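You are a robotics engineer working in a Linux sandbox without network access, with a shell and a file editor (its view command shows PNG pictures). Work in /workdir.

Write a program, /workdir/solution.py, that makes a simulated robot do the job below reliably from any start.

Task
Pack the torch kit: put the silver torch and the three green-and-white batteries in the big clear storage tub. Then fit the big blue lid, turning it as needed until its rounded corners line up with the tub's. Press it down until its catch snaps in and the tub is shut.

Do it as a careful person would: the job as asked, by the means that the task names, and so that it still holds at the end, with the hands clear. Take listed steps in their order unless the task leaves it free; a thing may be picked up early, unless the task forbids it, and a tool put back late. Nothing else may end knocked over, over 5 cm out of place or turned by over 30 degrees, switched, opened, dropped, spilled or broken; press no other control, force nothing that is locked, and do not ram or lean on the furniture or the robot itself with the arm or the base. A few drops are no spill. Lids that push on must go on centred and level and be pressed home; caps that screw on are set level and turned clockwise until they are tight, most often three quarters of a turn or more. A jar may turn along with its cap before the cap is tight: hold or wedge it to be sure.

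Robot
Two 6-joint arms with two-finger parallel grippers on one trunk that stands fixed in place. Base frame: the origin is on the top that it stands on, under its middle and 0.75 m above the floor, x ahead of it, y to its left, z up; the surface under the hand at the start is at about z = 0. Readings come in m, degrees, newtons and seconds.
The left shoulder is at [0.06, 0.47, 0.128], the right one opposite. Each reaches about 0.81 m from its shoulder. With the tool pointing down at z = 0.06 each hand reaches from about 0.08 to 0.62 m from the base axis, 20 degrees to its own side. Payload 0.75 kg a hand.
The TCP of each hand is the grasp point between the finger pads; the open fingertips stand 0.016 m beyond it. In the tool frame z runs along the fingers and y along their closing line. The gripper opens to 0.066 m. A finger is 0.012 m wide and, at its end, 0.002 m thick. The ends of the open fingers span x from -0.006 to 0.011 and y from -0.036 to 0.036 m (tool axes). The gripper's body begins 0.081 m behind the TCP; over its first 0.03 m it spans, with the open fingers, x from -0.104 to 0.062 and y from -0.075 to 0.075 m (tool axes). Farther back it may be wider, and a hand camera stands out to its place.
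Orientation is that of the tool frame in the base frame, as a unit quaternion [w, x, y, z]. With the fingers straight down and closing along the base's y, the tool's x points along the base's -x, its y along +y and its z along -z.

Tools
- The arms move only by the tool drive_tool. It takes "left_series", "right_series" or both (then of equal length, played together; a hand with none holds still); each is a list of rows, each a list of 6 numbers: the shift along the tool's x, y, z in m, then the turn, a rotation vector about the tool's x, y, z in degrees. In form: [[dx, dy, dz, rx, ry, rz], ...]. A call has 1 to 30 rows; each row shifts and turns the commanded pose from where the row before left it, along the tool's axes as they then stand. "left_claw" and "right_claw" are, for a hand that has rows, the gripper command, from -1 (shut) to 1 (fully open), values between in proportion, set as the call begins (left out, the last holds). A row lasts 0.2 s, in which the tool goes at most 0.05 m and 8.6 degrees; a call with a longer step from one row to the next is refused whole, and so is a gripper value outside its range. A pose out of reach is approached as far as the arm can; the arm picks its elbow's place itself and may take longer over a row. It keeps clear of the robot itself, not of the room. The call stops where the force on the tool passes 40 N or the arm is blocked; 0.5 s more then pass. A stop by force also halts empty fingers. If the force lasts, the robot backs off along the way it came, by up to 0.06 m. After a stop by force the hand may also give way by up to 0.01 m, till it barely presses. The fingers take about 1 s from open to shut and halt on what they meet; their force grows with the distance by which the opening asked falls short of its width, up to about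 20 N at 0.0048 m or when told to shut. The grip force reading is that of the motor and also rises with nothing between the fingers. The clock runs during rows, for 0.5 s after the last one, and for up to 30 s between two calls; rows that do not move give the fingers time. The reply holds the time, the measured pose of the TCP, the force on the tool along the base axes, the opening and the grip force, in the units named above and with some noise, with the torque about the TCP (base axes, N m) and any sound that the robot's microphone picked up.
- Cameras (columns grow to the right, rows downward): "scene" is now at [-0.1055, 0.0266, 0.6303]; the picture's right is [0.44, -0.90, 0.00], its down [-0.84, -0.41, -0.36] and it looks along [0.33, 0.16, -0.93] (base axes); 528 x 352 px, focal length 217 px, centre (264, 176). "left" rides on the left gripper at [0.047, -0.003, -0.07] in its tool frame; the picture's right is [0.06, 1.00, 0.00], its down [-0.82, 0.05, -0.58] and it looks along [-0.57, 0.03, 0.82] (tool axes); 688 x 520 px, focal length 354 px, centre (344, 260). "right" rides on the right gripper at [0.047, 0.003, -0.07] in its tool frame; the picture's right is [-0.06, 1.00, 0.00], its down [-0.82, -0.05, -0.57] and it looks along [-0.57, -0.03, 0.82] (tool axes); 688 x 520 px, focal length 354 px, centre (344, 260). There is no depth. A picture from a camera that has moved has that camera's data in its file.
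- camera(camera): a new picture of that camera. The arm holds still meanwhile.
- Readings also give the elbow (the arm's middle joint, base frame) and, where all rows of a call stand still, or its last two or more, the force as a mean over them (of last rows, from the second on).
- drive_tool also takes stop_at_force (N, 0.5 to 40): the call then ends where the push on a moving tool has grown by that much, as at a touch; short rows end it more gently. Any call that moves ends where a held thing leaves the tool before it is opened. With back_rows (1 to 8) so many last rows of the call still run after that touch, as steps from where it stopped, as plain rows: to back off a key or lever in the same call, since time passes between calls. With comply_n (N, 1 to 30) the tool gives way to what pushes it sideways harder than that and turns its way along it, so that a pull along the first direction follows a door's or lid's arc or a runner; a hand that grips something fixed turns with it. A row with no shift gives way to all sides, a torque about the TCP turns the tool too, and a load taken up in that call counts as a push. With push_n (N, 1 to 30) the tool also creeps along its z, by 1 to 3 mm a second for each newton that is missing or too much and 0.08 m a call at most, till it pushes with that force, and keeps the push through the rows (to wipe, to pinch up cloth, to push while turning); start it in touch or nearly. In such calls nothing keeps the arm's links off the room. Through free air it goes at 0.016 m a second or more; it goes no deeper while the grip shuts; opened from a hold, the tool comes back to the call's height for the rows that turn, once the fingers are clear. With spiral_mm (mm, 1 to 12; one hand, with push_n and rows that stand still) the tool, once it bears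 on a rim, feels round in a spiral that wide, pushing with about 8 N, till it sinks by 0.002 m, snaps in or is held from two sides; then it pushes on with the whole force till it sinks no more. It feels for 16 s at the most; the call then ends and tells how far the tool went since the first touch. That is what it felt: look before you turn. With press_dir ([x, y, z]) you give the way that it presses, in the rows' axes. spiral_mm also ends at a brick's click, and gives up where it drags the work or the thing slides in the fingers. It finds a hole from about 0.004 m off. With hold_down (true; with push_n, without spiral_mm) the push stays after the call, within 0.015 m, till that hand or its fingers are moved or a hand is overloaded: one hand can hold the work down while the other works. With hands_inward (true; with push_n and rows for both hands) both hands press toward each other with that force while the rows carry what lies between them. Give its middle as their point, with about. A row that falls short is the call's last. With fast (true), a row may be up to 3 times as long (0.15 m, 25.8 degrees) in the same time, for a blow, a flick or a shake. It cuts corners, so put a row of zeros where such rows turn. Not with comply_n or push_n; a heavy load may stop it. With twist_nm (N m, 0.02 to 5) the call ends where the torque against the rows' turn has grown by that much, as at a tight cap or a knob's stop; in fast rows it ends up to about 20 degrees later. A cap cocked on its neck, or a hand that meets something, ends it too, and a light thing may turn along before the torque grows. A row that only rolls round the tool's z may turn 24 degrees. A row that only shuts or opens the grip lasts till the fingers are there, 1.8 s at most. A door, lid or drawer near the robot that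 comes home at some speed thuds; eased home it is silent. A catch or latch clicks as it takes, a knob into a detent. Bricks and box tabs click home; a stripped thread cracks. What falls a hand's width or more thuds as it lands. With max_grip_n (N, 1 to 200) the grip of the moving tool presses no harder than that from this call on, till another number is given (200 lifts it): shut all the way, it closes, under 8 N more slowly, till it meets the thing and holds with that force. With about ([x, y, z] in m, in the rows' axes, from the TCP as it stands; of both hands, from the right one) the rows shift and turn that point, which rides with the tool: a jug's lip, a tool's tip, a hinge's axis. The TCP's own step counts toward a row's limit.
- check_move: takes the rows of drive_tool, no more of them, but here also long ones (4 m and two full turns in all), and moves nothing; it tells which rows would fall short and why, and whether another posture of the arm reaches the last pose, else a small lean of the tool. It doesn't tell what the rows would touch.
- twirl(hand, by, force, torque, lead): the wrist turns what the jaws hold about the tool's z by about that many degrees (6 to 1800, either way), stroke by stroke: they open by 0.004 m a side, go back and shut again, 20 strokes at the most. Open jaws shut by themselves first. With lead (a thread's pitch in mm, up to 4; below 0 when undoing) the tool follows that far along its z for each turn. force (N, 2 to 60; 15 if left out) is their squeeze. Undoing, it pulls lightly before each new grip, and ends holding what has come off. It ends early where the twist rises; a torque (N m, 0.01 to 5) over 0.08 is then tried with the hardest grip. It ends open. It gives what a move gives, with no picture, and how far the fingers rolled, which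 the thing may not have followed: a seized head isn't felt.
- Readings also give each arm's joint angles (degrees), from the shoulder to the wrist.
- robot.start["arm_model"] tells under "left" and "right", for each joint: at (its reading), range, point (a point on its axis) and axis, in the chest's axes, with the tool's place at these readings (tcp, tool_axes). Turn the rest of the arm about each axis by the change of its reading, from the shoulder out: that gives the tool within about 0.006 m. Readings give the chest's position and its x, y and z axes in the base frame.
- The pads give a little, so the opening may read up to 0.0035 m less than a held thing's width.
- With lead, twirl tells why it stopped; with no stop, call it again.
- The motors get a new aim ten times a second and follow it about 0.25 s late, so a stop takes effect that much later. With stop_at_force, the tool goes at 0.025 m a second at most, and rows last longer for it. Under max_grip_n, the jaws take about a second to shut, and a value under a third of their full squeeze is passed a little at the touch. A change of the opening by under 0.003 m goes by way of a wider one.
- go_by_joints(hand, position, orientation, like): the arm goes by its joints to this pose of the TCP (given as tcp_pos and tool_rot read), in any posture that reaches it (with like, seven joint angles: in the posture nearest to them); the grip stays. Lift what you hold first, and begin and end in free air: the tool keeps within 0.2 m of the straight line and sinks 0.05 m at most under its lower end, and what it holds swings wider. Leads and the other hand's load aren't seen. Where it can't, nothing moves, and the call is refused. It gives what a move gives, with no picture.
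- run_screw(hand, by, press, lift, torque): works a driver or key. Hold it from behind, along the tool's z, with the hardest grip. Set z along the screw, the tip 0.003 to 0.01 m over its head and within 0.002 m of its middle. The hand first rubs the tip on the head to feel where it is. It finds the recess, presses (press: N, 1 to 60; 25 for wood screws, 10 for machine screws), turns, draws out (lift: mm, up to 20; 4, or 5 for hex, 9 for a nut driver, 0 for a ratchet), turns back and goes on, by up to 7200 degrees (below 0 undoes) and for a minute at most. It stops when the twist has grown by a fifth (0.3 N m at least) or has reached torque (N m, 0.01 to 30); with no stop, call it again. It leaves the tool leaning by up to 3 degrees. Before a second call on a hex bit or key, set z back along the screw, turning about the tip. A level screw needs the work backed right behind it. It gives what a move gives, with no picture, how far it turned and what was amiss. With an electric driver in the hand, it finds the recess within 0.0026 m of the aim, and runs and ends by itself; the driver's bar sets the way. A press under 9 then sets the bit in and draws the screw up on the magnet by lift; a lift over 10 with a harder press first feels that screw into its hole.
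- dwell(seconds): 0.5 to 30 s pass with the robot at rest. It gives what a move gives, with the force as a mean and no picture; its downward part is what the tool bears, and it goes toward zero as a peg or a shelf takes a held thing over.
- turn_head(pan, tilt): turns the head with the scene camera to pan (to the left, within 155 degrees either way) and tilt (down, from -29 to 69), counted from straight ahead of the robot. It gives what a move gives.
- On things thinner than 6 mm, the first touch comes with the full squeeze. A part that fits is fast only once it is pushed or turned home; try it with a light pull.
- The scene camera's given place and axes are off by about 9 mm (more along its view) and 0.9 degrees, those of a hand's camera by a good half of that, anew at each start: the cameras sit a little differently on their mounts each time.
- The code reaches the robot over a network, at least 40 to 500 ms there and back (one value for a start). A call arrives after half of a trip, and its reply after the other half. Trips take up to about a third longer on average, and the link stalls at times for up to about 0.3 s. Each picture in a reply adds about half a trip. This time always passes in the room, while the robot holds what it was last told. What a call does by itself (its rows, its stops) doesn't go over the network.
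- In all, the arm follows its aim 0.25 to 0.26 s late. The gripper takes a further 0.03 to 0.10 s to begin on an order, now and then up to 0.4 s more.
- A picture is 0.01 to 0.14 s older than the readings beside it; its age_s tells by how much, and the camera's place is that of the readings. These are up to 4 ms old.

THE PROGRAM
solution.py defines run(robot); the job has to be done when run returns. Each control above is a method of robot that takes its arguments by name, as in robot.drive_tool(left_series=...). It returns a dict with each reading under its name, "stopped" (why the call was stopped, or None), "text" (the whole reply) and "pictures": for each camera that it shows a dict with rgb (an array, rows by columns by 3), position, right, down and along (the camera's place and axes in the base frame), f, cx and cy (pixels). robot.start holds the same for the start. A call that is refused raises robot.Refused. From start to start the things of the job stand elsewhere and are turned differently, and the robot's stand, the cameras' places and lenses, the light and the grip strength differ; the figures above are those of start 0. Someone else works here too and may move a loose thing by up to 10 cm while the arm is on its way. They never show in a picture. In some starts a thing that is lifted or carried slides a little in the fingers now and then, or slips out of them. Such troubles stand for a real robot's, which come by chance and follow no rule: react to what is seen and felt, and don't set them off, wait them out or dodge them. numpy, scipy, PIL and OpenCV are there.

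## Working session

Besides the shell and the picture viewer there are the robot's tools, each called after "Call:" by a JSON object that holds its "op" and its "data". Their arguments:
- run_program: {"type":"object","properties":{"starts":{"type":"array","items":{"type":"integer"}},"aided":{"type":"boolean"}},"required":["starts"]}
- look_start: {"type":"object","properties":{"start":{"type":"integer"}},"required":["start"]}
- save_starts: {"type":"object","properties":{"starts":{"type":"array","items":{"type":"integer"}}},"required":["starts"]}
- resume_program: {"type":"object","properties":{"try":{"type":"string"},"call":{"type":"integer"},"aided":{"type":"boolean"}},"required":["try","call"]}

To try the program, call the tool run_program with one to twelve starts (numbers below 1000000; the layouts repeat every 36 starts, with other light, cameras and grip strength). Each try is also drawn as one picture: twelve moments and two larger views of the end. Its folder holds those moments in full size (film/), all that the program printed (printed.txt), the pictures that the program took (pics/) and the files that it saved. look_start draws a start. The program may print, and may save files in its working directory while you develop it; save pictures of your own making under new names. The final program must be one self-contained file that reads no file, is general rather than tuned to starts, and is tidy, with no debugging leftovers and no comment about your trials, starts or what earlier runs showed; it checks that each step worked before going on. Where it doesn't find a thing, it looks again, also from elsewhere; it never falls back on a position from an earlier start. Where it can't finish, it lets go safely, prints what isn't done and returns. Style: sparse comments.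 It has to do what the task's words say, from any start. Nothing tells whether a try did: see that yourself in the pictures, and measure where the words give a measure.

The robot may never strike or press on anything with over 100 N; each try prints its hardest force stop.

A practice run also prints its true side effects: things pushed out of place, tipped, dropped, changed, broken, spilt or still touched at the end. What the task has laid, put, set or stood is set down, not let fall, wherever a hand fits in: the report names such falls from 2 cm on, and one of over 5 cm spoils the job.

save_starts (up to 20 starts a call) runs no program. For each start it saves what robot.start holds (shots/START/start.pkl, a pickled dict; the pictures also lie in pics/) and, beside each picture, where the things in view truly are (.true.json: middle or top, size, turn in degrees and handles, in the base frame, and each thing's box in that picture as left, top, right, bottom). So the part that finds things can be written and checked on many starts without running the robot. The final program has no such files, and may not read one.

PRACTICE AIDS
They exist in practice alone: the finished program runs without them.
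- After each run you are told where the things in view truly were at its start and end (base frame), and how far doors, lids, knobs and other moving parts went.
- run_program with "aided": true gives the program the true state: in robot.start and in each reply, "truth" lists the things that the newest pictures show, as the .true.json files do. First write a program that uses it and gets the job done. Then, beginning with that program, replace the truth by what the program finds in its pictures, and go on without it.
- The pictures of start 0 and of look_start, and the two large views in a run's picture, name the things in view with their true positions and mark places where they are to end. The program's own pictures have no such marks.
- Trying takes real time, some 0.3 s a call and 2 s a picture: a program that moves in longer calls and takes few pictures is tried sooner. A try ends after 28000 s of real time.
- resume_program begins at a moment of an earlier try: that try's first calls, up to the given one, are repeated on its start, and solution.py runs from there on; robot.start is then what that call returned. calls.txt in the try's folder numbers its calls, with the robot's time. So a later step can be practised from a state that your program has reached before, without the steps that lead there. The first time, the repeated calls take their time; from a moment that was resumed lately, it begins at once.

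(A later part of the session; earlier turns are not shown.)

```bash
cd /workdir && cat src/e_plan.py
```

```text
# ---------------------------------------------------------------- grips and places

LID_CARRY = 0.165


@dataclass
class Style:
    """A kind of grip. Its offsets are along the thing, and its twists turn the jaws from straight across it."""
    width: float
    opening: float
    offsets: tuple
    rolls: tuple
    twists: tuple = (0,)
    cost: float = 0.0


STYLES = {TORCH: [Style(0.0294, 0.054, (-0.015, -0.028), range(-35, 36, 7))],
          BATTERY: [Style(0.014, 0.032, (0, -0.009, 0.009, -0.018, 0.018), range(-24, 25, 6)),
                    Style(0.05, OPEN, (0,), (0,), (90,), 0.6),
                    Style(0.014, 0.03, (-0.02, 0.02), range(-24, 25, 8), (-25, 25), 1.5),
                    Style(0.014, 0.034, (-0.02, 0.02), range(-24, 25, 8), (-40, 40), 2.0)]}
BY_THE_NECK = [Style(0.0294, 0.054, (0.008,), range(-28, 29, 14))]


@dataclass
class Grip:
    station: Station
    thing: Thing
    load: Thing
    width: float
    opening: float

    def __post_init__(self):
        self.seen = replace(self.thing)

    def following(self, thing):
        """The same grip on the thing where it is now seen, and how far that moves the hand."""
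        twist = wrap(yaw_of(thing.r) - yaw_of(self.seen.r), min(thing.kind.period, np.pi))
        p, r = thing.p + turn("z", twist) @ (self.station.p - self.seen.p), turn("z", twist) @ self.station.r
        moved = norm(p - self.station.p) + 0.02 * abs(twist)
        return replace(self, station=replace(self.station, p=p, r=r), thing=thing), moved


def reach_down(r, opening):
    """How far the lowest corner of the fingertips lies below the TCP."""
    return np.abs(r[..., 2, :]) @ [0.006, opening / 2 + 0.002, TIP]


def grips(arm, thing, styles):
    """Ways to take a lying torch or battery with the fingertips down on the table. Skewed jaws swing it round."""
    found = []
    for style in styles:
        if any(grip.station.cost < style.cost - 0.5 for grip in found):
            break
        flip, roll, pitch = grid([0, np.pi], rad(style.rolls), rad(np.arange(-56, 57, 7)))
        for twist, offset in product(rad(style.twists), style.offsets):
            swung = turn("z", wrap(twist, np.pi / 2)) @ thing.r
            held = replace(thing, p=thing.p + 0.75 * offset * (thing.r - swung)[:, 0], r=swung)
            r = attitude(yaw_of(thing.r) + twist + flip, roll, pitch)
            depth = (thing.kind.height - reach_down(r, style.width + 0.007)) / -r[:, 2, 2]
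            p = held.p + offset * swung[:, 0] + depth[:, None] * r[..., 2]
            cost = style.cost + 3.5 * roll ** 2 + 0.7 * pitch ** 2 + 25 * (abs(offset) - abs(style.offsets[0]))
            for station in arm.stations(p, r, -0.075 * r[..., 2], cost, style.opening, ignore=[thing], keep=40):
                found.append(Grip(station, thing, relative(held, station.p, station.r), style.width, style.opening))
    return found


def places(grip, centre, span, lift, toward=None, ignore=()):
    """Ways to lay a held torch or battery down within a span of a point, or as near to another arm as may be."""
    arm, load, count = grip.station.arm, grip.load, 12000
    tilt = rad(35) * (load.kind is BATTERY and grip.width < 0.03)
    x, y, yaw, tilt, spin = arm.rng.uniform(-1, 1, (5, count)) * [[span], [span], [np.pi], [tilt], [rad(60)]]
    tilt[::2] = 0
    r = turn("z", yaw) @ turn("y", tilt) @ turn("x", spin) @ load.r.T
    sag = load.kind.height + load.kind.half_length * np.abs(np.sin(tilt))
    height = np.maximum(sag, reach_down(r, grip.width) + r[:, 2] @ load.p)
    p = centre + np.column_stack([x, y, height]) - r @ load.p
    cost = 2 * (1 + r[:, 2, 2]) + 3 * r[:, 2, 1] ** 2 + 120 * (height - load.kind.height)
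    if toward:
        way = (p - toward.linkage.shoulder)[:, :2]
        cost += 3 + 15 * np.maximum(norm(way) - 0.48, 0) + np.sin(yaw - np.arctan2(way[:, 1], way[:, 0])) ** 2
    lead = lift * (UP - arm.rng.uniform(0, 1, (count, 1)) * r[..., 2] * [1, 1, 0])
    return arm.stations(p, r, lead, cost, min(grip.width + 0.012, OPEN), load, [grip.thing, *ignore], keep=60)


def sweeps(arm, battery, torch):
    """Grips on the torch, each with a way to sweep a battery into the open with the side of its tail."""
    angle, side, tilt, overlap, length = grid(rad(np.arange(0, 360, 10)), [-1, 1], rad([0, 16]),
                                              [0.03, 0.02, 0.013], np.arange(0.045, 0.15, 0.025))
    ahead, yaw = heading(yaw_of(battery.r) + angle), yaw_of(battery.r) + angle + side * np.pi / 2
    r, across = turn("z", yaw) @ turn("y", -tilt), np.abs(np.sin(angle))
    run_up = 0.032 + 0.018 * np.abs(np.cos(angle))
    tip = battery.p * [1, 1, 0] - run_up[:, None] * ahead - overlap[:, None] * heading(yaw)
    p = tip + r @ [TORCH.half_length, 0, TORCH.height]
    stroke, end = (length + 0.01)[:, None] * ahead, battery.p + length[:, None] * ahead
    # Met at its outer end first, a battery swings towards the tip; met broadside, it jams under a tilted torch.
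    swing = BATTERY.half_length * (1 - across) * (side * np.sin(2 * angle) > 0.01)
    cost = (6 * length + 150 * np.maximum(0.02 + swing - overlap, 0) + 4 * tilt * (1 + 10 * across)
            + 6 * ramp(arm.radius(end), 0.16, 0.115) ** 2 + 8 * ramp(end[:, 0], 0.08, -0.1)
            + 4 * ramp(arm.room.distances(end, arm, [battery]).min(1), 0.06, 0.025))
    spheres = thing_spheres(Thing(TORCH, np.zeros(3), np.eye(3)))
    swept = carried(spheres, p, r) + np.linspace(0, stroke, 7)[:, :, None]
    gaps = (arm.room.distances(swept, arm, [battery, torch]).min(-1) - spheres[:, 3]).min((0, 2))
    apt = np.flatnonzero((gaps > 0.002) & (arm.radius(battery.p + 0.01 * ahead) > arm.radius(battery.p) - 0.002))
    apt = apt[np.argsort((cost + 3 * ramp(gaps, 0.022, 0.002) ** 2)[apt])[:60]]
    found = []
    for grip in grips(arm, torch, BY_THE_NECK) if len(apt) else ():
        load = replace(grip.load, r=grip.load.r @ turn("x", np.arctan(grip.load.r[1, 2] / grip.load.r[1, 1])))
        hand = r[apt] @ load.r.T
        found += [(grip, sweep) for sweep in arm.stations(
            p[apt] - hand @ load.p, hand, 0.05 * UP, cost[apt], grip.width, load, [battery, torch], 8, stroke[apt])]
    return found


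def pinches(arm, lid):
    """Ways to take the lid by the middle of a side, leaning so that it hangs level."""
    side, flip, pitch = grid(np.arange(4) * np.pi / 2, [-1, 1], rad([-35, 35, -28, 28]))
    r = lid.r @ attitude(side - flip * np.pi / 2, flip * rad(8.5), pitch)
    p = lid.p + LID_RIM * heading(side) @ lid.r.T - 0.014 * r[..., 2]
    p[:, 2] = (lid.p + (LID_RIM * heading(side) + 0.003 * UP) @ lid.r.T)[:, 2] + reach_down(r, -0.004)
    stations = arm.stations(p, r, 0.05 * UP, 4 * (rad(35) - np.abs(pitch)), 0.035, ignore=[lid])
    return [Grip(station, lid, relative(lid, station.p, station.r), 0.017, 0.035) for station in stations]


def over(tub, lid, height):
    """The lid squarely above the tub, turned the least that lines its corners up."""
    quarters = np.round(yaw_of(tub.r.T @ lid.r) / LID.period)
    return Thing(LID, tub.p + height * tub.r[:, 2], tub.r @ turn("z", quarters * LID.period))


def misfit(tub, lid, height):
    """How far the lid's rim is from its place above the tub: sideways, and up or down."""
    off = relative(lid, over(tub, lid, height).p, over(tub, lid, height).r)
    twist = rotvec(off.r)
    return norm(off.p[:2]) + 0.03 * abs(twist[2]), abs(off.p[2]) + 0.12 * norm(twist[:2])


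def seats(grip, tub):
    """Ways to hold the lid on the tub, one for each quarter turn."""
    arm, lid = grip.station.arm, grip.thing
    quarters = turn("z", yaw_of(tub.r) + np.arange(4) * np.pi / 2)
    r = quarters @ grip.load.r.T
    p = tub.p + LID_SEAT * UP - r @ grip.load.p
    cost = 0.4 * np.abs(wrap(yaw_of(quarters) - yaw_of(lid.r))) + 4 * np.maximum(arm.radius(p) - 0.4, 0)
    return arm.stations(p, r, (LID_CARRY - LID_SEAT) * UP, cost, grip.opening, ignore=[lid, tub])


def presses(arm, lid, tub, spot):
    """Ways to press straight down on a spot of the lid with shut fingers."""
    yaw, pitch = grid(rad(np.arange(0, 360, 20)), rad([0, -10, 10, -20, 20]))
    r = attitude(yaw, 0 * yaw, pitch)
    p = spot + TIP * (UP * -r[:, 2, 2:] - r[..., 2] * [1, 1, 0])
    cost = 8 * pitch ** 2 + 3 * arm.radius(spot)
    return arm.stations(p, r, 0.04 * UP, cost, 0.0, ignore=[lid, tub])
```

```bash
cd /workdir && sed -n 1,300p src/f_job.py
```

```text
# ---------------------------------------------------------------- the job

KIT = Counter({TORCH: 1, BATTERY: 3})


class Survey:
    """Finds the things and keeps track of them."""

    def __init__(self, robot):
        self.link, self.room, self.rng = Link(robot), Room(), np.random.default_rng(1)
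        self.arms = self.room.arms = [Arm(name, self.link, self.room, self.rng) for name in ("left", "right")]
        self.head, self.facing = Eye("scene", robot.start), None
        self.sightings, self.landmarks, self.rejected = [], {}, []

    def overview(self, y):
        pan = round(np.degrees(np.arctan2(y, 0.55)) / 5) * 5
        if self.facing is None or abs(pan - self.facing) > 5:
            self.link.call("turn_head", pan=float(pan), tilt=62.0)
            self.facing = pan
        return self.link.picture(self.head)

    def use(self, arm):
        for other in self.arms:
            if other is not arm:
                other.rest()
        return arm

    def closest(self, point):
        return min(self.arms, key=lambda arm: arm.radius(point))

    def other(self, arm):
        return self.arms[arm is self.arms[0]]

    def tour(self, by_hand=True):
        """Pictures of the table with the middle and reach of what each covers: by the head, then by the hands."""
        self.use(None)
        for y in (0.3, -0.25, 0.0):
            yield self.overview(y), np.array([0.17, y, 0]), np.array([0.25, 0.36, 0])
        for y, x in product((0.3, 0.45, 0.15, 0.58, 0.0, -0.2, -0.4), (0.3, 0.14, 0.0)) if by_hand else ():
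            target = np.array([min(x, self.room.wall - 0.1), y, 0])
            with attempt("A view was left out"):
                yield self.use(self.closest(target)).view(target, (0.25, 0.36), (0, 40)), target, 0.16

    def find(self, kind):
        """The tub or the lid, anywhere on the table."""
        for picture, middle, reach in self.tour():
            for rough in search(picture, kind, middle - reach, middle + reach)[:1]:
                thing = fit(rough, [picture], 0.02, rad(5), upright=True)
                if thing.score > 60:
                    return thing
        raise Trouble(f"the {kind.name} was not found")

    def map_table(self):
        pictures = [self.overview(y) for y in (-0.25, 0.3)]
        self.room.wall = wall_in(pictures) or self.room.wall
        self.room.clutter = [spheres for picture in pictures for spheres in clutter_in(picture, self.room.wall)]

    def get_bearings(self):
        """Keeps high over the unknown table until the arms are calibrated and the things are found."""
        room = self.room
        room.wall, room.level = max((arm.spheres() @ [1, 0, 0, 1]).max() for arm in self.arms), 0.23
        room.tub = self.find(TUB)
        self.map_table()
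        room.level = TUB_TOP
        self.learn(self.overview(room.tub.p[1]))
        for arm in self.arms:
            self.calibrate(self.use(arm))
        self.use(None)
        self.check_tub([self.overview(room.tub.p[1])])
        room.lid = self.find(LID)
        self.map_table()
        room.level = 0.0

    def calibrate(self, arm):
        """Views the tub from many postures, to learn where a hand and its camera truly are."""
        postures, weights = [], np.array([1.5, 2.5, 1.5, 1, 1, 0.8])
        for slant in np.minimum(np.arange(20, 150, 8), 52):
            q, clear = arm.viewpoints(self.room.tub.p + 0.05 * UP, (0.27, 0.42), (0, slant), [self.room.tub])
            if not len(q):
                continue
            novelty = cdist(q * weights, postures * weights).min(1).clip(0, 1.6) if postures else 0
            postures.append(q[np.argmax(novelty - 1.5 * norm((q - arm.q) * JOINT_SCALE) + ramp(clear, 0, 0.06))])
            with attempt("A view was left out"):
                arm.go(postures[-1])
                if self.learn(arm.look()) >= 7:
                    arm.margin = 0.02
                    return
        raise Trouble(f"the views of the {arm.name} camera do not agree")

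    def learn(self, picture):
        """Adds a view of the tub to the calibration. Tells how many views of that camera agree with it."""
        seen = sight_tub(picture, self.room.tub, self.rng)
        if picture.eye is not self.head and norm(seen.p - self.room.tub.p) > 0.006:
            overview = self.overview(self.room.tub.p[1])
            if self.check_tub([overview], 0.006):
                self.learn(overview)
        self.sightings.append(Sighting(picture, seen, self.room.tub))
        calibrate(self.sightings)
        own = [each for each in self.sightings if each.picture.eye is picture.eye]
        for each in own:
            each.seen = max(each.seen, fit(each.landmark, [each.picture], 0.02, rad(5)), key=lambda seen: seen.score)
        calibrate(self.sightings)
        return sum(each.sound and norm(each.seen.p - each.landmark.p) < 0.004 for each in own)

    def check_tub(self, pictures, least=0.0, covered=False):
        """Brings the tub and its contents up to date if it has moved by more than a little; tells by how much."""
        old, new = self.room.tub, sight(self.room.tub, pictures)
        if new.score < 60:
            if covered:
                return 0.0
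            raise Trouble("the tub is not seen where it was")
        twist = wrap(yaw_of(new.r) - yaw_of(old.r), TUB.period)
        moved = norm(new.p - old.p) + 0.08 * abs(twist)
        if moved <= least:
            return 0.0
        for thing in self.packed():
            thing.p, thing.r = new.p + turn("z", twist) @ (thing.p - old.p), turn("z", twist) @ thing.r
        self.room.tub = Thing(TUB, new.p * [1, 1, 0], turn("z", yaw_of(old.r) + twist), new.score)
        return moved

    def in_tub(self, thing):
        return girth(*((thing.p - self.room.tub.p) @ self.room.tub.r)[:2]) < 0.097

    def packed(self, kind=None):
        return [thing for thing in self.room.things if self.in_tub(thing) and kind in (None, thing.kind)]

    def missing(self):
        return KIT - Counter(thing.kind for thing in self.packed())

    def loose(self):
        return [thing for thing in self.room.things if not self.in_tub(thing) and thing.kind in self.missing()]

    def strays(self, picture, middle, reach):
        """The torches and batteries that a picture shows on the table and that are not known yet."""
        known = self.room.things + self.rejected * (picture.eye is self.head)
        return [thing for kind in KIT for thing in spot(picture, kind, middle, reach)
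                if thing.p[0] < self.room.wall - 0.025 and not self.in_tub(thing)
                and all(norm(thing.p - other.p) > 0.8 * kind.half_length for other in known if other.kind is kind)]

    def find_kit(self):
        for view in self.tour():
            self.room.things += self.strays(*view)
            if not self.missing() - Counter(thing.kind for thing in self.loose()):
                return
        if not self.loose():
            raise Trouble("a part of the kit was not found")

    def examine(self, thing, picture):
        """Updates a thing from a close picture, or forgets it."""
        if not self.recognise(thing, picture, 0.12):
            self.room.forget(thing)
            self.rejected.append(thing)
            raise Trouble(f"no {thing.kind.name} where one was expected")

    def recognise(self, thing, picture, reach):
        """Looks for a thing near its place. Views of it that differ a little refine the calibration."""
        others = [other for other in self.room.things if other is not thing and other.kind is thing.kind]
        found = [seen for seen in spot(picture, thing.kind, thing.p, reach)
                 if all(norm(seen.p - other.p) > min(0.02, norm(seen.p - thing.p)) for other in others)
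                 and not self.in_tub(seen)]
        if not found:
            return False
        seen = max(found, key=lambda seen: seen.score - 3 * norm(seen.p - thing.p))
        ray = (seen.p - picture.position) / norm(seen.p - picture.position)
        seen.information = np.pad(np.eye(3) - np.outer(ray, ray), (0, 3)) / (0.1 * thing.kind.half_width) ** 2
        same = thing in self.landmarks and norm(seen.p - thing.p) < 0.028 \
            and abs(wrap(yaw_of(seen.r) - yaw_of(thing.r), np.pi)) < rad(12)
        if not same:
            self.landmarks[thing] = lying(seen)
        self.sightings.append(Sighting(picture, seen, self.landmarks[thing]))
        if same:
            calibrate(self.sightings)
        ray = self.sightings[-1].seen.p - picture.position
        thing.p = picture.position + ray * (thing.kind.height - picture.position[2]) / ray[2]
        thing.r, thing.score = turn("z", yaw_of(self.sightings[-1].seen.r)), seen.score
        return True

    def take_stock(self, picture):
        """Updates the tub's contents from a picture. Gives those laid there that it does not show."""
        hidden = []
        for kind, count in KIT.items():
            laid = self.packed(kind)
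            found = spot(picture, SEEN_IN_TUB[kind], self.room.tub.p, 0.09, TUB_FLOOR)
            for seen in [replace(seen, kind=kind) for seen in found if self.in_tub(seen)][:count]:
                match = min(laid, key=lambda thing: norm(thing.p - seen.p), default=None)
                laid = [thing for thing in laid if thing is not match]
                if not match or norm(match.p - seen.p) > 0.35 * kind.half_length:
                    self.room.forget(match)
                    self.room.put(seen)
            hidden += laid
        return hidden

    def look_into_tub(self):
        """Gives the things laid in the tub that none of several views shows."""
        arm, least = self.use(self.closest(self.room.tub.p)), None
        for slants in ((0, 20), (15, 30), (0, 30)):
            elsewhere = None if least is None else arm.q + self.rng.normal(0, 0.8, 6)
            picture = arm.view(self.room.tub.p, (0.3, 0.38), slants, [self.room.tub, *self.packed()], elsewhere)
            self.check_tub([picture], 0.005)
            hidden = self.take_stock(picture)
            least = hidden if least is None else min(hidden, least, key=len)
            if not hidden and not self.missing():
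                break
        return least

    def locate_lid(self):
        """Finds the lid however it lies: on the table, on the tub or leaning against it."""
        self.use(None)
        overview, guesses = self.overview(self.room.lid.p[1]), []
        for lift in (0.0, 0.05, LID_SEAT):
            guesses += search(overview, replace(LID, least_score=0.3), np.array([0, -0.6]), np.array([0.4, 0.6]),
                              2, lift)[:1]
        if not guesses:
            raise Trouble("the lid was not found")
        lid = self.room.lid = tumbled(guesses, [overview], self.rng)
        arm = self.closest(lid.p)
        arm.grip(0.01, 1)
        with self.room.expecting([[(*lid.p, 0.16)]]):
            picture = arm.view(lid.p, (0.36, 0.45), (0, 45), [lid])
        lid = tumbled([lid, *guesses], [overview, picture], self.rng)
        self.room.lid = lying(lid) if lid.p[2] < 0.012 else lid
        self.check_tub([overview, picture], 0.008, covered=True)


class Job(Survey):
    def __init__(self, robot):
        super().__init__(robot)
        self.setbacks, self.taken_from = Counter(), None
        self.checked = self.lid_handled = self.closed = False

    # ---- handling

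    def take(self, grip):
        """Goes down until the fingertips touch, narrows the jaws, touches again, shuts them and lifts."""
        station, arm = grip.station, grip.station.arm
        arm.lower(*station.above(0.02))
        arm.settle(*station.above(0.018), 0.004)
        arm.lower(*station.above(0.005), 0.003)
        for opening in (min(grip.width + 0.007, OPEN), 0.0):
            if arm.touch(station.p, station.r) > 0.008:
                raise Trouble("the fingers came down on something")
            arm.grip(opening)
        if not -0.005 < arm.width - grip.width < 0.004:
            raise Trouble(f"the fingers missed the {grip.load.kind.name}")
        arm.load = grip.load
        self.taken_from = arm.held
        self.room.forget(grip.thing)
        arm.slide(*station.above(0.05), 0.007)

    def land(self, arm, p, r):
        """Lowers the load until it touches."""
        if arm.lower(p + 0.006 * UP, r) > 0.014:
            raise Trouble("something is in the way")
        arm.touch(p, r)
        if arm.width < EMPTY:
            raise Trouble(f"the {arm.load.kind.name} has left the fingers")

    def set_down(self, arm, p, r):
        self.land(arm, p, r)
        laid = arm.held
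        arm.grip(min(arm.width + (0.016 if laid.kind is LID else 0.012), OPEN), 4)
        arm.load = None
        self.room.put(laid)

    def put_back(self, arm):
        p, r = arm.holding(self.taken_from)
        if arm.load.kind is LID:
            arm.rise(arm.pose[0][2] + max(LID_CARRY - arm.held.p[2], 0))
            arm.carry(replace(self.taken_from, p=self.taken_from.p + 0.04 * UP))
        else:
            arm.rise(0.16)
            arm.go(arm.linkage.inverse(p + 0.04 * UP, r))
        self.set_down(arm, p, r)
        arm.slide(p + 0.04 * UP, r)

    def recover(self):
        """Empties the hands and takes them up."""
        self.link.call("dwell", seconds=1.0)
        for arm in self.arms:
            if arm.load and arm.width < EMPTY:
                fallen, arm.load = lying(arm.held), None
                if fallen.kind is LID or not self.in_tub(fallen):
                    self.room.put(fallen)
            if arm.load:
                self.put_back(arm)
            elif arm.pose[0][2] < 0.13:
                arm.grip(min(arm.width + 0.012, OPEN), 4)
            arm.rise(0.17)

    def insist(self, step, done, tries):
        upset = False
        for _ in range(tries):
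            with attempt("Setback"):
                if upset:
                    self.recover()
                upset = True
                step()
                upset = False
```

```bash
cd /workdir && sed -n 300,560p src/f_job.py; cat dev/dbg.py; cat dev/lg.sh; cat /tmp/ed.py; cat dev/x2.py
```

```text
                upset = False
                if done():
                    return True
        return False

    # ---- packing

    def places_in_tub(self, grip):
        """Batteries keep a lane free for the torch; if they have rolled into it, it goes on top of them."""
        floor = self.room.tub.p + TUB_FLOOR * UP
        if grip.load.kind is TORCH:
            return places(grip, floor, 0.014, 0.135) or places(grip, floor, 0.014, 0.135, ignore=self.packed())
        lane = Thing(TORCH, floor + 0.012 * UP, turn("z", np.pi / 2))
        with self.room.expecting([] if self.packed(TORCH) else [thing_spheres(lane) + [0, 0, 0, 0.004]]):
            return places(grip, floor, 0.066, 0.135)

    def destination(self, grip):
        """A place in the tub, or else one on the table from which the other arm can go on."""
        room, thing = self.room, grip.thing
        other = self.other(grip.station.arm)
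        found = self.places_in_tub(grip)[:1]
        if not (found and found[0].cost < 3.5) and other is self.closest(room.tub.p) and other.radius(thing.p) > 0.58:
            between = np.array([0.17, room.tub.p[1] + 0.14 * np.sign(thing.p[1] - room.tub.p[1]), 0])
            found += [place for place in places(grip, between, 0.08, 0.06, other)
                      if not self.in_tub(place) and other.radius(place.p) < 0.57][:1]
        return min(found, key=lambda place: place.cost, default=None)

    def plan_move(self, thing):
        """The grip on a thing and the place for it that are the easiest together, if there are any."""
        options = [grip for arm in self.arms for grip in grips(arm, thing, STYLES[thing.kind])]
        best, least, tried = None, np.inf, {arm: set() for arm in self.arms}
        for grip in sorted(options, key=lambda grip: grip.station.cost):
            station, arm = grip.station, grip.station.arm
            key = grip.width, *np.round(grip.load.r[:, 0], 1)
            if least < station.cost + 1:
                break
            if len(tried[arm]) < (5 if best else 20) and key not in tried[arm] and arm.reaches(station, grip.opening):
                tried[arm].add(key)
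                place = self.destination(grip)
                if place and station.cost + place.cost < least:
                    best, least = (grip, place), station.cost + place.cost
        return best

    def plan_sweep(self, battery, torch):
        arm = self.closest(battery.p)
        for grip, sweep in sorted(sweeps(arm, battery, torch), key=lambda pair: pair[0].station.cost + pair[1].cost)[:20]:
            if arm.reaches(sweep, grip.width) and arm.reaches(grip.station, grip.opening):
                return grip, sweep
        return None

    def inspect(self, thing, station=None):
        """Looks closely at a thing: with the nearest hand, or from near a station with the hand that goes there."""
        arm = self.use(station.arm if station else self.closest(thing.p))
        arm.grip(OPEN, 1)
        distances = (0.28, 0.36) if thing.kind is TORCH else (0.17, 0.28)
        self.examine(thing, arm.view(thing.p, distances, (0, 40), [thing], station and station.entry))
        return arm

    def pick(self, grip):
        arm, thing = self.use(grip.station.arm), grip.thing
        arm.grip(grip.opening, 3)
        arm.go(grip.station.entry)
        picture = arm.look()
        if thing.kind is BATTERY:
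            self.examine(thing, picture)
        elif agreement(picture, thing) < 0.3:
            raise Trouble("the torch is not under the hand")
        grip, moved = grip.following(thing)
        if moved > 0.009:
            raise Trouble(f"the {thing.kind.name} is not under the hand")
        self.take(grip)

    def dislodge(self, battery, grip, sweep):
        """Sweeps a battery out with the torch from where no finger can go."""
        arm, planned = sweep.arm, battery.p
        self.pick(grip)
        arm.go(sweep.entry)
        self.recognise(battery, arm.look(), 0.012)
        p = sweep.p + battery.p - planned
        arm.lower(p + 0.4 * sweep.lead, sweep.r)
        self.land(arm, p, sweep.r)
        p[2] = arm.pose[0][2]
        arm.settle(p, sweep.r, 0.002)
        battery.p = battery.p + sweep.stroke
        arm.slide(p + sweep.stroke, sweep.r, 0.004)
        arm.slide(p + 0.9 * sweep.stroke + sweep.lead, sweep.r)
        self.put_back(arm)

    def stow(self, thing):
        self.landmarks.clear()
        arm = self.inspect(thing)
        plan = self.plan_move(thing)
        if plan and plan[0].station.arm is not arm:
            self.inspect(thing, plan[0].station)
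            plan = self.plan_move(thing)
        if thing.kind is BATTERY and (not plan or self.setbacks[thing] % 4 == 0):
            for torch in [other for other in self.loose() if other.kind is TORCH]:
                self.inspect(torch)
                way_out = self.plan_sweep(thing, torch)
                if way_out:
                    return self.dislodge(thing, *way_out)
        if not plan:
            raise Trouble(f"no way to move the {thing.kind.name}")
        self.pick(plan[0])
        plan[1].arm.rise(0.16)
        return self.lay(*plan)

    def lay(self, grip, place):
        arm = place.arm
        for _ in range(4):
            arm.go(place.entry)
            if self.check_tub([arm.look(), self.overview(self.room.tub.p[1])], 0.005):
                place = self.destination(grip)
                if not place:
                    raise Trouble(f"no place for the {grip.thing.kind.name}")
                continue
            for height in (0.08, 0.02):
                if height < place.lead[2] and arm.lower(*place.above(height)) > 0.015:
                    raise Trouble("something is in the way")
            self.set_down(arm, place.p, place.r)
            arm.slide(place.p + place.lead, place.r, 0.01)
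            return
        raise Trouble("the tub does not stay in place")

    def pack(self):
        """One step of the packing: the batteries from the open table inwards, then the torch."""
        if self.loose():
            thing = min(self.loose(), key=lambda thing: (
                self.setbacks[thing] // 3 + 2 * (thing.kind is TORCH), -self.closest(thing.p).radius(thing.p)))
            self.setbacks[thing] += 1
            self.stow(thing)
            self.setbacks[thing] = 0
        elif self.missing():
            if self.setbacks:
                self.look_into_tub()
            if self.missing():
                self.find_kit()
        else:
            for thing in self.look_into_tub():
                if any(stray.kind is thing.kind for view in self.tour(False) for stray in self.strays(*view)):
                    self.room.forget(thing)
            self.checked = not self.missing()

    # ---- the lid

    def plan_lid(self, candidates):
        """A pinch on the lid and a way to hold it on the tub, with a free way between them."""
        options = [(grip, seat) for grip in candidates for seat in seats(grip, self.room.tub)]
        for grip, seat in sorted(options, key=lambda pair: pair[0].station.cost + pair[1].cost)[:12]:
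            ends = [replace(end, p=end.p * [1, 1, 0] + LID_CARRY * UP)
                    for end in (grip.thing, absolute(grip.load, seat.p, seat.r))]
            if seat.arm.level_route(grip.load, *ends, [grip.thing]) \
                    and (seat.arm.load or seat.arm.reaches(grip.station, grip.opening)):
                return grip, seat
        raise Trouble("no way to bring the lid onto the tub")

    def watch(self, arm, expected=()):
        """Puts a hand where its camera sees the tub from the side, clear of what will come there."""
        room = self.room
        arm.grip(0.01, 1)
        with room.expecting(expected):
            for slants in ((48, 62), (30, 50)):
                with attempt("A view was left out"):
                    return arm.view(room.tub.p + 0.08 * UP, (0.33, 0.43), slants, [room.tub, room.lid])
        raise Trouble("no view of the tub")

    def reference(self, observer, expected):
        """The tub as the hand that looks on sees it, errors of its camera included."""
        picture = self.watch(observer, expected)
        self.check_tub([picture, self.overview(self.room.tub.p[1])], 0.005, covered=True)
        return fit(self.room.tub, [picture], 0.005, rad(1), (6, 4, 3, 2, 2))

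    def pinch(self, grip):
        room, arm = self.room, grip.station.arm
        arm.grip(grip.opening, 3)
        arm.go(grip.station.entry)
        room.lid = sight(room.lid, [arm.look(), self.overview(room.lid.p[1])], room.lid.p[2] < 0.005)
        grip, moved = grip.following(room.lid)
        if room.lid.score < 50 or moved > 0.013:
            raise Trouble("the lid is not under the hand")
        self.take(grip)
        self.link.snaps = 0

    def steer(self, arm, tub, height, tolerance):
        """Brings the lid to a height above the tub as the other hand sees both. Fails if the tub has moved."""
        for _ in range(6):
            arm.settle(*arm.holding(over(tub, arm.held, height)), tolerance / 2)
            picture = self.other(arm).look()
            lid = sight(arm.held, [picture], upright=False)
            if lid.score < 30:
                raise Trouble("the lid is not seen in the hand")
            arm.load = relative(lid, *arm.pose)
            if height > 0.125 and self.check_tub([picture, self.overview(tub.p[1])], 0.009, covered=True):
                return False
            aside, askew = misfit(tub, lid, height)
            if aside < tolerance and askew < tolerance + 0.002:
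                break
        return True

    def fit_lid(self):
        grip, seat = self.plan_lid([grip for arm in self.arms for grip in pinches(arm, self.room.lid)])
        arm, observer = seat.arm, self.other(seat.arm)
        arm.rest()
        tub = self.reference(observer, [arm.spheres(q) for q in (seat.entry, grip.station.entry)])
        self.pinch(grip)
        for _ in range(4):
            arm.slide(arm.pose[0] + (LID_CARRY - arm.held.p[2]) * UP, arm.pose[1], 0.008)
            arm.carry(over(self.room.tub, absolute(grip.load, seat.p, seat.r), LID_CARRY))
            if all(self.steer(arm, tub, *stage) for stage in ((LID_CARRY, 0.02), (0.13, 0.004), (0.113, 0.0013))):
                arm.settle(*arm.holding(over(tub, arm.held, 0.108)), 0.001)
                self.set_down(arm, *arm.holding(over(tub, arm.held, LID_SEAT)))
                arm.slide(arm.pose[0] + 0.05 * UP, arm.pose[1], 0.008)
                self.room.lid = sight(self.room.lid, [observer.look()], upright=False)
                return
            grip, seat = self.plan_lid([replace(grip, thing=arm.held, load=arm.load)])
            tub = self.reference(observer, [arm.spheres(seat.entry)])
        raise Trouble("the tub does not stay in place")

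    def press_lid(self):
        room = self.room
        middle = room.lid.p + LID_PANEL * UP
        stations = [station for arm in self.arms for station in presses(arm, room.lid, room.tub, middle)]
        if not stations:
            raise Trouble("no way to press on the lid")
        station = min(stations, key=lambda station: station.cost)
        arm = self.use(station.arm)
        arm.grip(0.002, 3)
        arm.go(station.entry)
        arm.lower(*station.above(0.006))
        arm.touch(station.p, station.r)
        for force in (22, 32):
            arm.press(force)
            if self.link.snaps:
                break
        arm.slide(*station.above(0.05), 0.008)
        room.lid = sight(room.lid, [self.watch(arm)], upright=False)

    def shut(self):
        room = self.room
        if self.lid_handled:
            self.locate_lid()
        self.lid_handled = True
        if not self.link.snaps or misfit(room.tub, room.lid, LID_SEAT)[0] > 0.03:
            self.fit_lid()
        if misfit(room.tub, room.lid, LID_SEAT)[0] < 0.012 or self.link.snaps:
            self.press_lid()
            self.closed = self.link.snaps > 0 and misfit(room.tub, room.lid, LID_SEAT)[1] < 0.007


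def run(robot):
    job = Job(robot)
    if job.insist(job.get_bearings, lambda: True, 2) and job.insist(job.pack, lambda: job.checked, 30):
        job.link.snaps = 0
        job.insist(job.shut, lambda: job.closed, 8)
    with attempt("Could not let go"):
        job.recover()
    with attempt("Could not park the arms"):
        job.use(None)
    for kind, count in (job.missing() if job.room.tub else KIT).items():
        print(f"Not done: {count} x {kind.name} not in the tub")
    print("The tub is shut." if job.closed else "Not done: the tub is not shut")


# ---- diagnostics (development only)
import pickle as _pk, time as _tm, functools as _ft
np.set_printoptions(precision=1, suppress=True, linewidth=220)
_G={'truth':{},'t0':_tm.time(),'pics':[],'moved':{}}
def _tr(name): return [t for t in _G.get('last',[]) if t['name']==name and (name!='battery' or t['centre'][1]>-0.5)]
_NM={'torch':'torch','battery':'battery','tub':'clear storage tub','lid':'blue tub lid'}
def _err(th):
    c=_tr(_NM[th.kind.name])
    if not c: return 'no truth'
    t=min(c,key=lambda t:norm(np.array(t['centre'][:2])-th.p[:2]))
    dz=t['centre'][2]-{'tub':.054,'lid':.007,'torch':.004,'battery':0}[th.kind.name]
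    return '%s at %s err %s yaw %.1f sc %.2f'%(th.kind.name,(th.p*1e3).round(),(th.p-[*t['centre'][:2],dz])*1e3,np.degrees(wrap(yaw_of(th.r)-rad(t['yaw']),min(th.kind.period,np.pi))),th.score)
_print=print
def _say(*a):
    with open('log.txt','a') as _f: _print('[%4d #%d]'%(_G['link'].readings['time_s'],_G.get('n',0)),*a,file=_f)
def print(*a): _say(*a); _print(*a)
_call=Link.call
def _c(self,control,**kw):
    _G['link']=self; _G['n']=_G.get('n',0)+1
    r=_call(self,control,**kw)
    if r.get('truth'): _G['last']=r['truth']
    if 'heard' in r['text']: _say([l for l in r['text'].split('\n') if 'heard' in l])
    if r.get('stopped') and ('as much' not in r['stopped'] or _G.get('verbose')): _say('STOP',r['stopped'][:200])
    if control=='camera': _G['pics'].append(dict(n=_G['n'],cam=kw['camera'],data=r['pictures'][kw['camera']],truth=r.get('truth'),errors={e.name:e.error.copy() for e in [_G['job'].head]+[a.eye for a in _G['job'].arms]}))
    return r
Link.call=_c
def _wrap(cls,name,after=None,before=None):
    f=getattr(cls,name)
    def g(self,*a,**k):
        if before: before(self,*a,**k)
        r=f(self,*a,**k)
        if after: after(self,r,*a,**k)
        return r
    setattr(cls,name,g)
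def _desc(st): r=st.r; return '%s c%.1f lean %d roll %d'%(st.arm.name+' elbow %d'%np.degrees(st.entry[2]),st.cost,np.degrees(np.arccos(-r[2,2])),np.degrees(np.arcsin(abs(r[2,1]))))
_wrap(Survey,'__init__',lambda s,r,*a:_G.update(job=s))
_wrap(Survey,'get_bearings',lambda s,r:(_say('bearings',_err(s.room.tub),'wall %.3f'%s.room.wall,[(len(c),(c[:,:2].mean(0)*1e3).round()) for c in s.room.clutter],'resid',np.array([norm(t.seen.p-t.landmark.p)*1e3 for t in s.sightings]),[(np.degrees(a.eye.error[:6]),a.eye.error[6:9]*1e3) for a in s.arms]),_ckpt('bearings')))
_wrap(Survey,'find',lambda s,r,k:_say('find',_err(r)))
_wrap(Survey,'find_kit',lambda s,r:_say('kit',[_err(t) for t in s.loose()]))
_wrap(Survey,'recognise',lambda s,r,t,p,*a:_say(' see',p.eye.name[0],r and _err(t),'dz %.1f'%((_G['z0']-p.position[2])*1e3)),lambda s,t,p,*a:_G.update(z0=p.position[2]))
_wrap(Survey,'check_tub',lambda s,r,*a,**k:r and _say(' tub moved %.1f'%(r*1e3),_err(s.room.tub)))
_wrap(Survey,'take_stock',lambda s,r,*a:_say(' stock hidden',len(r),[_err(t) for t in s.packed()]))
_wrap(Job,'plan_sweep',lambda s,r,*a:_say(' sweep',r and (_desc(r[0].station),_desc(r[1]),(r[1].p*1e3).round(),(r[1].stroke*1e3).round())))
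_wrap(Survey,'locate_lid',lambda s,r:_say('locate',_err(s.room.lid),'tilt %.0f'%np.degrees(np.arccos(s.room.lid.r[2,2])),_tr(_NM['lid'])))
_wrap(Job,'reference',lambda s,r,o,e:_say(' reference',(r.p-s.room.tub.p)*1e3,np.degrees(rotvec(r.r@s.room.tub.r.T)),r.score))
_wrap(Job,'plan_move',lambda s,r,t:r and _say(' grip',_desc(r[0].station),'w',r[0].width,r[0].opening,'place',_desc(r[1]),r[1].p*1e3))
_wrap(Job,'take',lambda s,r,g:_say(' took w %.4f'%g.station.arm.width,'from-plan',(s.taken_from.p-g.thing.p)*1e3,_err(g.station.arm.held)))
_wrap(Job,'set_down',lambda s,r,arm,p,R:_say(' laid pos-plan',(arm.pose[0]-p)*1e3,'lean %d'%np.degrees(np.arccos(-arm.pose[1][2,2])),'F',arm.link.readings[arm.name+'_ft_force']))
_wrap(Job,'recover',None,lambda s:_say('recover'))
_wrap(Job,'pack',None,lambda s:_ckpt('pack'))
_wrap(Job,'shut',None,lambda s:_ckpt('shut'))
_wrap(Job,'plan_lid',lambda s,r,c:_say(' pinch',_desc(r[0].station),(r[0].station.p-r[0].thing.p)*1e3,'seat',_desc(r[1]),(r[1].p-s.room.tub.p)*1e3))
_mf=misfit
def misfit(tub,lid,h):
    a,b=_tr(_NM['lid']),_tr(_NM['tub']); g=over(tub,lid,0); tw=np.degrees(rotvec(lid.r@g.r.T)); r=_mf(tub,lid,h)
    out='seen %s tw %s sc %d/%d'%((lid.p-g.p)*1e3,tw,lid.score,tub.score)
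    if a and b: out+=' TRUE %s yaw %.0f tilt %s'%((np.array(a[0]['centre'])-[*b[0]['centre'][:2],0.007])*1e3,wrap(a[0]['yaw']-b[0]['yaw'],90),a[0]['tilt'])
    _say(' misfit',h,np.array(r)*1e3,out); return r
_wrap(Arm,'press',lambda s,r,f:_say(' press',f,s.pose[0]*1e3,s.link.readings[s.name+'_ft_force']))
def _ckpt(tag):
    j=_G['job']; tubs=list(dict.fromkeys(e.landmark for e in j.sightings)); d=lambda t:t and (t.kind.name,t.p,t.r,t.score)
    _G.setdefault('ckpt',[]).append(dict(tag=tag,n=_G['n'],errors={e.name:e.error.copy() for e in [j.head]+[a.eye for a in j.arms]},tub=d(j.room.tub),lid=d(j.room.lid),things=[d(t) for t in j.room.things],clutter=j.room.clutter,wall=j.room.wall,aims=[a.aim for a in j.arms],facing=j.facing,tubs=[d(t) for t in tubs],sightings=[(e.picture.n,d(e.seen),e.seen.information,tubs.index(e.landmark)) for e in j.sightings]))
    _G.setdefault('cal',{}).update({e.picture.n:dict(cam=e.picture.eye.name,data=e.picture.data) for e in j.sightings})
_wrap(Picture,'__init__',lambda s,r,e,d:s.__dict__.update(n=len(_G.setdefault('made',[])),data=d) or _G['made'].append(0))
_ag=agreement
def agreement(p,t):
    r=_ag(p,t); _say(' agreement %.2f'%r); return r
_G['plays']=[]
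_play=Arm.play
def _p(self,aims,opening=None,**o):
    rec=dict(n=_G.get('n',0)+1,arm=self.name,aims=np.array(aims),before=self.read,aim=self.aim,o=o,opening=opening,err=self.eye.error.copy()); _G['plays'].append(rec)
    try: return _play(self,aims,opening,**o)
    finally: rec.update(after=self.read,F=self.link.readings[self.name+'_ft_force'],w=self.width,t=self.link.readings['time_s'],stopped=self.link.readings['stopped'])
Arm.play=_p
_drive=Arm.drive
def _d(self,path,**o):
    try: return _drive(self,path,**o)
    except Trouble as t:
        r=_G['plays'][-1]; _say('drive trouble',t,'aim',np.degrees(r['aims'][-1]),'read',np.degrees(r['after']),'rows',len(r['aims'])-1,'pos',self.pose[0]*1e3); raise
Arm.drive=_d
_rec=Job.recover
def _r(self):
    _G['setbacks']=_G.get('setbacks',0)+1
    if _G['setbacks']>_G.get('most',7): raise SystemExit('too many setbacks')
    return _rec(self)
Job.recover=_r
def _resume(robot,run,n):
    import types,glob
    C=_pk.load(open(glob.glob('/workdir/runs/%s*/ckpt.pkl'%run)[0],'rb')); now=robot.start
    job=Job(types.SimpleNamespace(start=C['start'])); job.link.robot=robot; _G['start']=C['start']; _G['n']=n
    c=[c for c in C['ckpt'] if c['n']<=n][-1]
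    if 'time_s' in now: job.link.readings=now
    else: job.link.call('dwell',seconds=0.5)
    _G['link']=job.link
    mk=lambda d:d and Thing({k.name:k for k in (TUB,LID,TORCH,BATTERY)}[d[0]],*d[1:])
    for e in [job.head]+[a.eye for a in job.arms]: e.error=c['errors'][e.name]
    for a,aim in zip(job.arms,c['aims']): a.margin=0.02; a.aim=aim if c['n']==n else a.read
    r=job.room; r.tub,r.lid,r.things,r.clutter,r.wall=mk(c['tub']),mk(c['lid']),[mk(t) for t in c['things']],c['clutter'],c['wall']
    tubs=[mk(t) for t in c.get('tubs',[])]; eyes={e.name:e for e in [job.head]+[a.eye for a in job.arms]}
    for i,seen,info,k in c.get('sightings',[]):
        pic=Picture(eyes[C['cal'][i]['cam']],C['cal'][i]['data']); t=mk(seen); t.information=info; job.sightings.append(Sighting(pic,t,tubs[k]))
    return job
_run=run
def run(robot):
    _G['start']=robot.start
    try: RESUME(robot) if 'RESUME' in globals() else _run(robot)
    except SystemExit as e: print(e)
    finally:
        _say('end')
        _pk.dump(dict(pics=_G['pics'],plays=_G['plays'],start=_G['start']),open('dbg.pkl','wb'))
        _pk.dump(dict(ckpt=_G.get('ckpt'),start=_G['start'],cal=_G.get('cal')),open('ckpt.pkl','wb'))
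#!/bin/bash
# dev/lg.sh RUN [from-call] [to-call]
sed -e 's/; the commanded pose is now the measured one//; s/(the readings are from after the stop)//; s/battery/bat/g; s/ elbow / e/g; s/ lean / l/g; s/ roll / r/g; s/left/L/g; s/right/R/g; s/\.\([] ]\)/\1/g; s/  */ /g; s/\[ /[/g' runs/$1*/log.txt | awk -F'#' -v a=${2:-0} -v b=${3:-9999} '{n=$2+0} n>=a&&n<=b' | grep -v 'STOP\|recover$\|find \|\] kit' | cut -c1-${W:-150}
def sub(f,a,b,n=1):
    s=open(f).read(); assert s.count(a)>=1,(f,a); open(f,'w').write(s.replace(a,b) if n==0 else s.replace(a,b,n))
def between(f,a,b,new):
    s=open(f).read(); i=s.index(a); j=s.index(b,i) if b else len(s); open(f,'w').write(s[:i]+new+s[j:])
A,B,c,d,e,f=['src/'+n for n in ('a_geom.py','b_vision.py','c_room.py','d_arm.py','e_plan.py','f_job.py')]; dbg='dev/dbg.py'
def RESUME(robot):
    job=_resume(robot,'020',56); _G['most']=2
    if job.insist(job.pack, lambda: job.checked, 24):
        job.learn=lambda p:0
        job.insist(job.shut, lambda: job.closed, 3)
    job.use(None)
```

```bash
cd /workdir && ls runs | tail -12; W=190 dev/lg.sh 027_start33 150 | tail -50; tail -20 runs/027_start33*/printed.txt
```

```text
026_start33
026_start35
026_start4
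026_start5
027_start0
027_start1
027_start11
027_start13
027_start33
027_start35
027_start4
027_start5
[508 #158] laid pos-plan [-3.1 3.6 0.3] l5 F [0.0, 13.7, 1.0]
[529 #164] see r bat at [109 -14 7] err [1 3 0] yaw -0.4 sc 0.79 dz 0.0
[529 #164] grip R e73 c0.4 l9 r6 w 0.014 0.032 place R e85 c3.0 l11 r9 [226.4 -95.1 21.9]
[546 #167] see r bat at [113 -17 7] err [4.7 -0 0 ] yaw -0.2 sc 0.81 dz 0.2
[566 #177] took w 0.0127 from-plan [-1.5 -1.2 0.9] bat at [104 -15 64] err [4.7 -0.9 0.7] yaw 0.2 sc 0.79
[599 #189] laid pos-plan [-3.7 6.4 0.6] l12 F [1.8, 0.4, 11.1]
[619 #195] see l torch at [206 40 18] err [1 -4 0] yaw -3.4 sc 0.83 dz 0.0
[619 #195] grip R e34 c2.4 l19 r14 w 0.0294 0.054 place R e101 c0.9 l14 r3 [284.4 -150.4 25.5]
[647 #200] see r torch at [229 50 18] err [24.4 6.1 0 ] yaw 0.4 sc 0.74 dz 0.2
[647 #200] grip R e40 c1.8 l25 r14 w 0.0294 0.054 place R e101 c1.6 l21 r2 [283.6 -148.5 25.6]
[666 #203] agreement 0.66
[685 #214] took w 0.0277 from-plan [-0.4 1.8 -0.2] torch at [207 58 70] err [24.5 6.8 0.6] yaw 0.5 sc 0.74
[692 #218] tub moved 6.3 tub at [292 -137 -0] err [3.5 -1 -0 ] yaw 1.8 sc 178.00
[710 #227] laid pos-plan [0.5 2.1 -2 ] l22 F [-5.5, -7.6, 2.7]
[716 #230] stock hidden 0 ['bat at [239 -151 7] err [-4.5 3.9 -4 ] yaw 2.5 sc 0.82', 'bat at [348 -146 7] err [6.1 0.1 -4 ] yaw 1.8 sc 0.74', 'bat at [229 -95 7] err [0 -6.2 -4 ] yaw 1.3 sc 
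[716 #230] pinch R e144 c0.4 l35 r8 [-8.2 -121.7 19.4] seat R e119 c0.2 l35 r8 [-4.2 -121.9 119.4]
[736 #235] reference [-0.6 -0.5 -1.2] [0.4 -0.2 -0.8] 274.0
[744 #240] Setback: the lid is not under the hand
[766 #249] tub moved 9.8 tub at [285 -137 0] err [-3.6 1 0 ] yaw -1.1 sc 144.00
[766 #249] locate lid at [293 -430 0] err [2.6 -1.4 0 ] yaw -0.1 sc 165.00 tilt 0 [{'name': 'blue tub lid', 'centre': [0.29, -0.429, 0.007], 'size': [0.257, 0.257, 0.014], 'yaw': -90.0, 'til
[766 #249] pinch R e144 c0.2 l35 r8 [-8.3 -121.7 19.4] seat R e119 c0.2 l35 r8 [-8.3 -121.7 119.4]
[785 #255] tub moved 7.4 tub at [292 -137 -0] err [2.5 1.3 -0 ] yaw -0.2 sc 272.00
[785 #255] reference [0.2 -0.3 -1.4] [0.4 -0.2 0 ] 280.0
[810 #270] took w 0.0160 from-plan [2.3 -0.5 -0.4] lid at [291 -426 48] err [1.5 -0.4 7.5] yaw 2.7 sc 165.00
[824 #275] Setback: the lid is not seen in the hand
[850 #285] laid pos-plan [0.1 0.4 5 ] l36 F [-2.6, 3.6, -2.2]
[869 #293] locate lid at [296 -422 0] err [3.3 -0.9 0 ] yaw 0.1 sc 159.00 tilt 0 [{'name': 'blue tub lid', 'centre': [0.293, -0.421, 0.007], 'size': [0.257, 0.257, 0.014], 'yaw': -91.0, 'til
[869 #293] pinch R e145 c0.2 l35 r8 [-9.9 -121.6 19.4] seat R e119 c0.2 l35 r8 [-6.3 -121.8 119.4]
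[891 #300] reference [-0.4 0.1 -2.5] [0.5 -0.2 0.2] 230.0
[900 #305] Setback: the lid is not under the hand
[924 #315] locate lid at [296 -422 0] err [3.2 -0.7 0 ] yaw 0.3 sc 160.00 tilt 0 [{'name': 'blue tub lid', 'centre': [0.293, -0.421, 0.007], 'size': [0.257, 0.257, 0.014], 'yaw': -91.0, 'til
[924 #315] pinch R e145 c0.2 l35 r8 [-9.6 -121.6 19.4] seat R e119 c0.2 l35 r8 [-6.3 -121.8 119.4]
[943 #322] reference [0.6 0.2 -2.2] [0.4 -0.2 0.3] 256.0
[968 #337] took w 0.0162 from-plan [0.9 -0.5 0.2] lid at [295 -422 50] err [2.4 -0.1 2 ] yaw 0.5 sc 160.00
[985 #344] misfit 0.165 [1.1 13.5] seen [0.3 -0.5 162.4] tw [-1.9 -4.8 0 ] sc 58/256 TRUE [0 1 161] yaw -1 tilt 5
[988 #348] misfit 0.13 [1.8 3.1] seen [0.6 -1.6 127.9] tw [0 0.5 -1 ] sc 80/256 TRUE [0 0 127] yaw -1 tilt 1
[993 #353] misfit 0.113 [1.8 0.6] seen [-1.4 0.5 112.7] tw [0.1 -0.1 0.5] sc 78/256 TRUE [-2 2 113] yaw 0 tilt 0
[998 #358] misfit 0.113 [2.6 3.1] seen [1 -2.6 110.9] tw [-0.3 0.3 -0.6] sc 76/256 TRUE [1 -1 111] yaw -1 tilt 0
[1003 #363] misfit 0.113 [0.6 1.6] seen [-0.3 -0.1 114.1] tw [0.3 -0 0.1] sc 77/256 TRUE [-1 2 114] yaw -1 tilt 0
[1011 #369] laid pos-plan [3 -0.5 -1.3] l32 F [-2.0, -4.4, 2.6]
[1013 #371] end
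    try: RESUME(robot) if 'RESUME' in globals() else _run(robot)
                                                     ~~~~^^^^^^^
  File "solution.py", line 1730, in run
    job.insist(job.shut, lambda: job.closed, 8)
    ~~~~~~~~~~^^^^^^^^^^^^^^^^^^^^^^^^^^^^^^^^^
  File "solution.py", line 1476, in insist
    step()
    ~~~~^^
  File "solution.py", line 1770, in g
    r=f(self,*a,**k)
  File "solution.py", line 1720, in shut
    self.fit_lid()
    ~~~~~~~~~~~~^^
  File "solution.py", line 1689, in fit_lid
    self.room.lid = sight(self.room.lid, [observer.look()], upright=False)
                    ~~~~~^^^^^^^^^^^^^^^^^^^^^^^^^^^^^^^^^^^^^^^^^^^^^^^^^
  File "solution.py", line 525, in sight
    kind, starts = guess.kind, [guess]
                   ^^^^^^^^^^
AttributeError: 'NoneType' object has no attribute 'kind'
```

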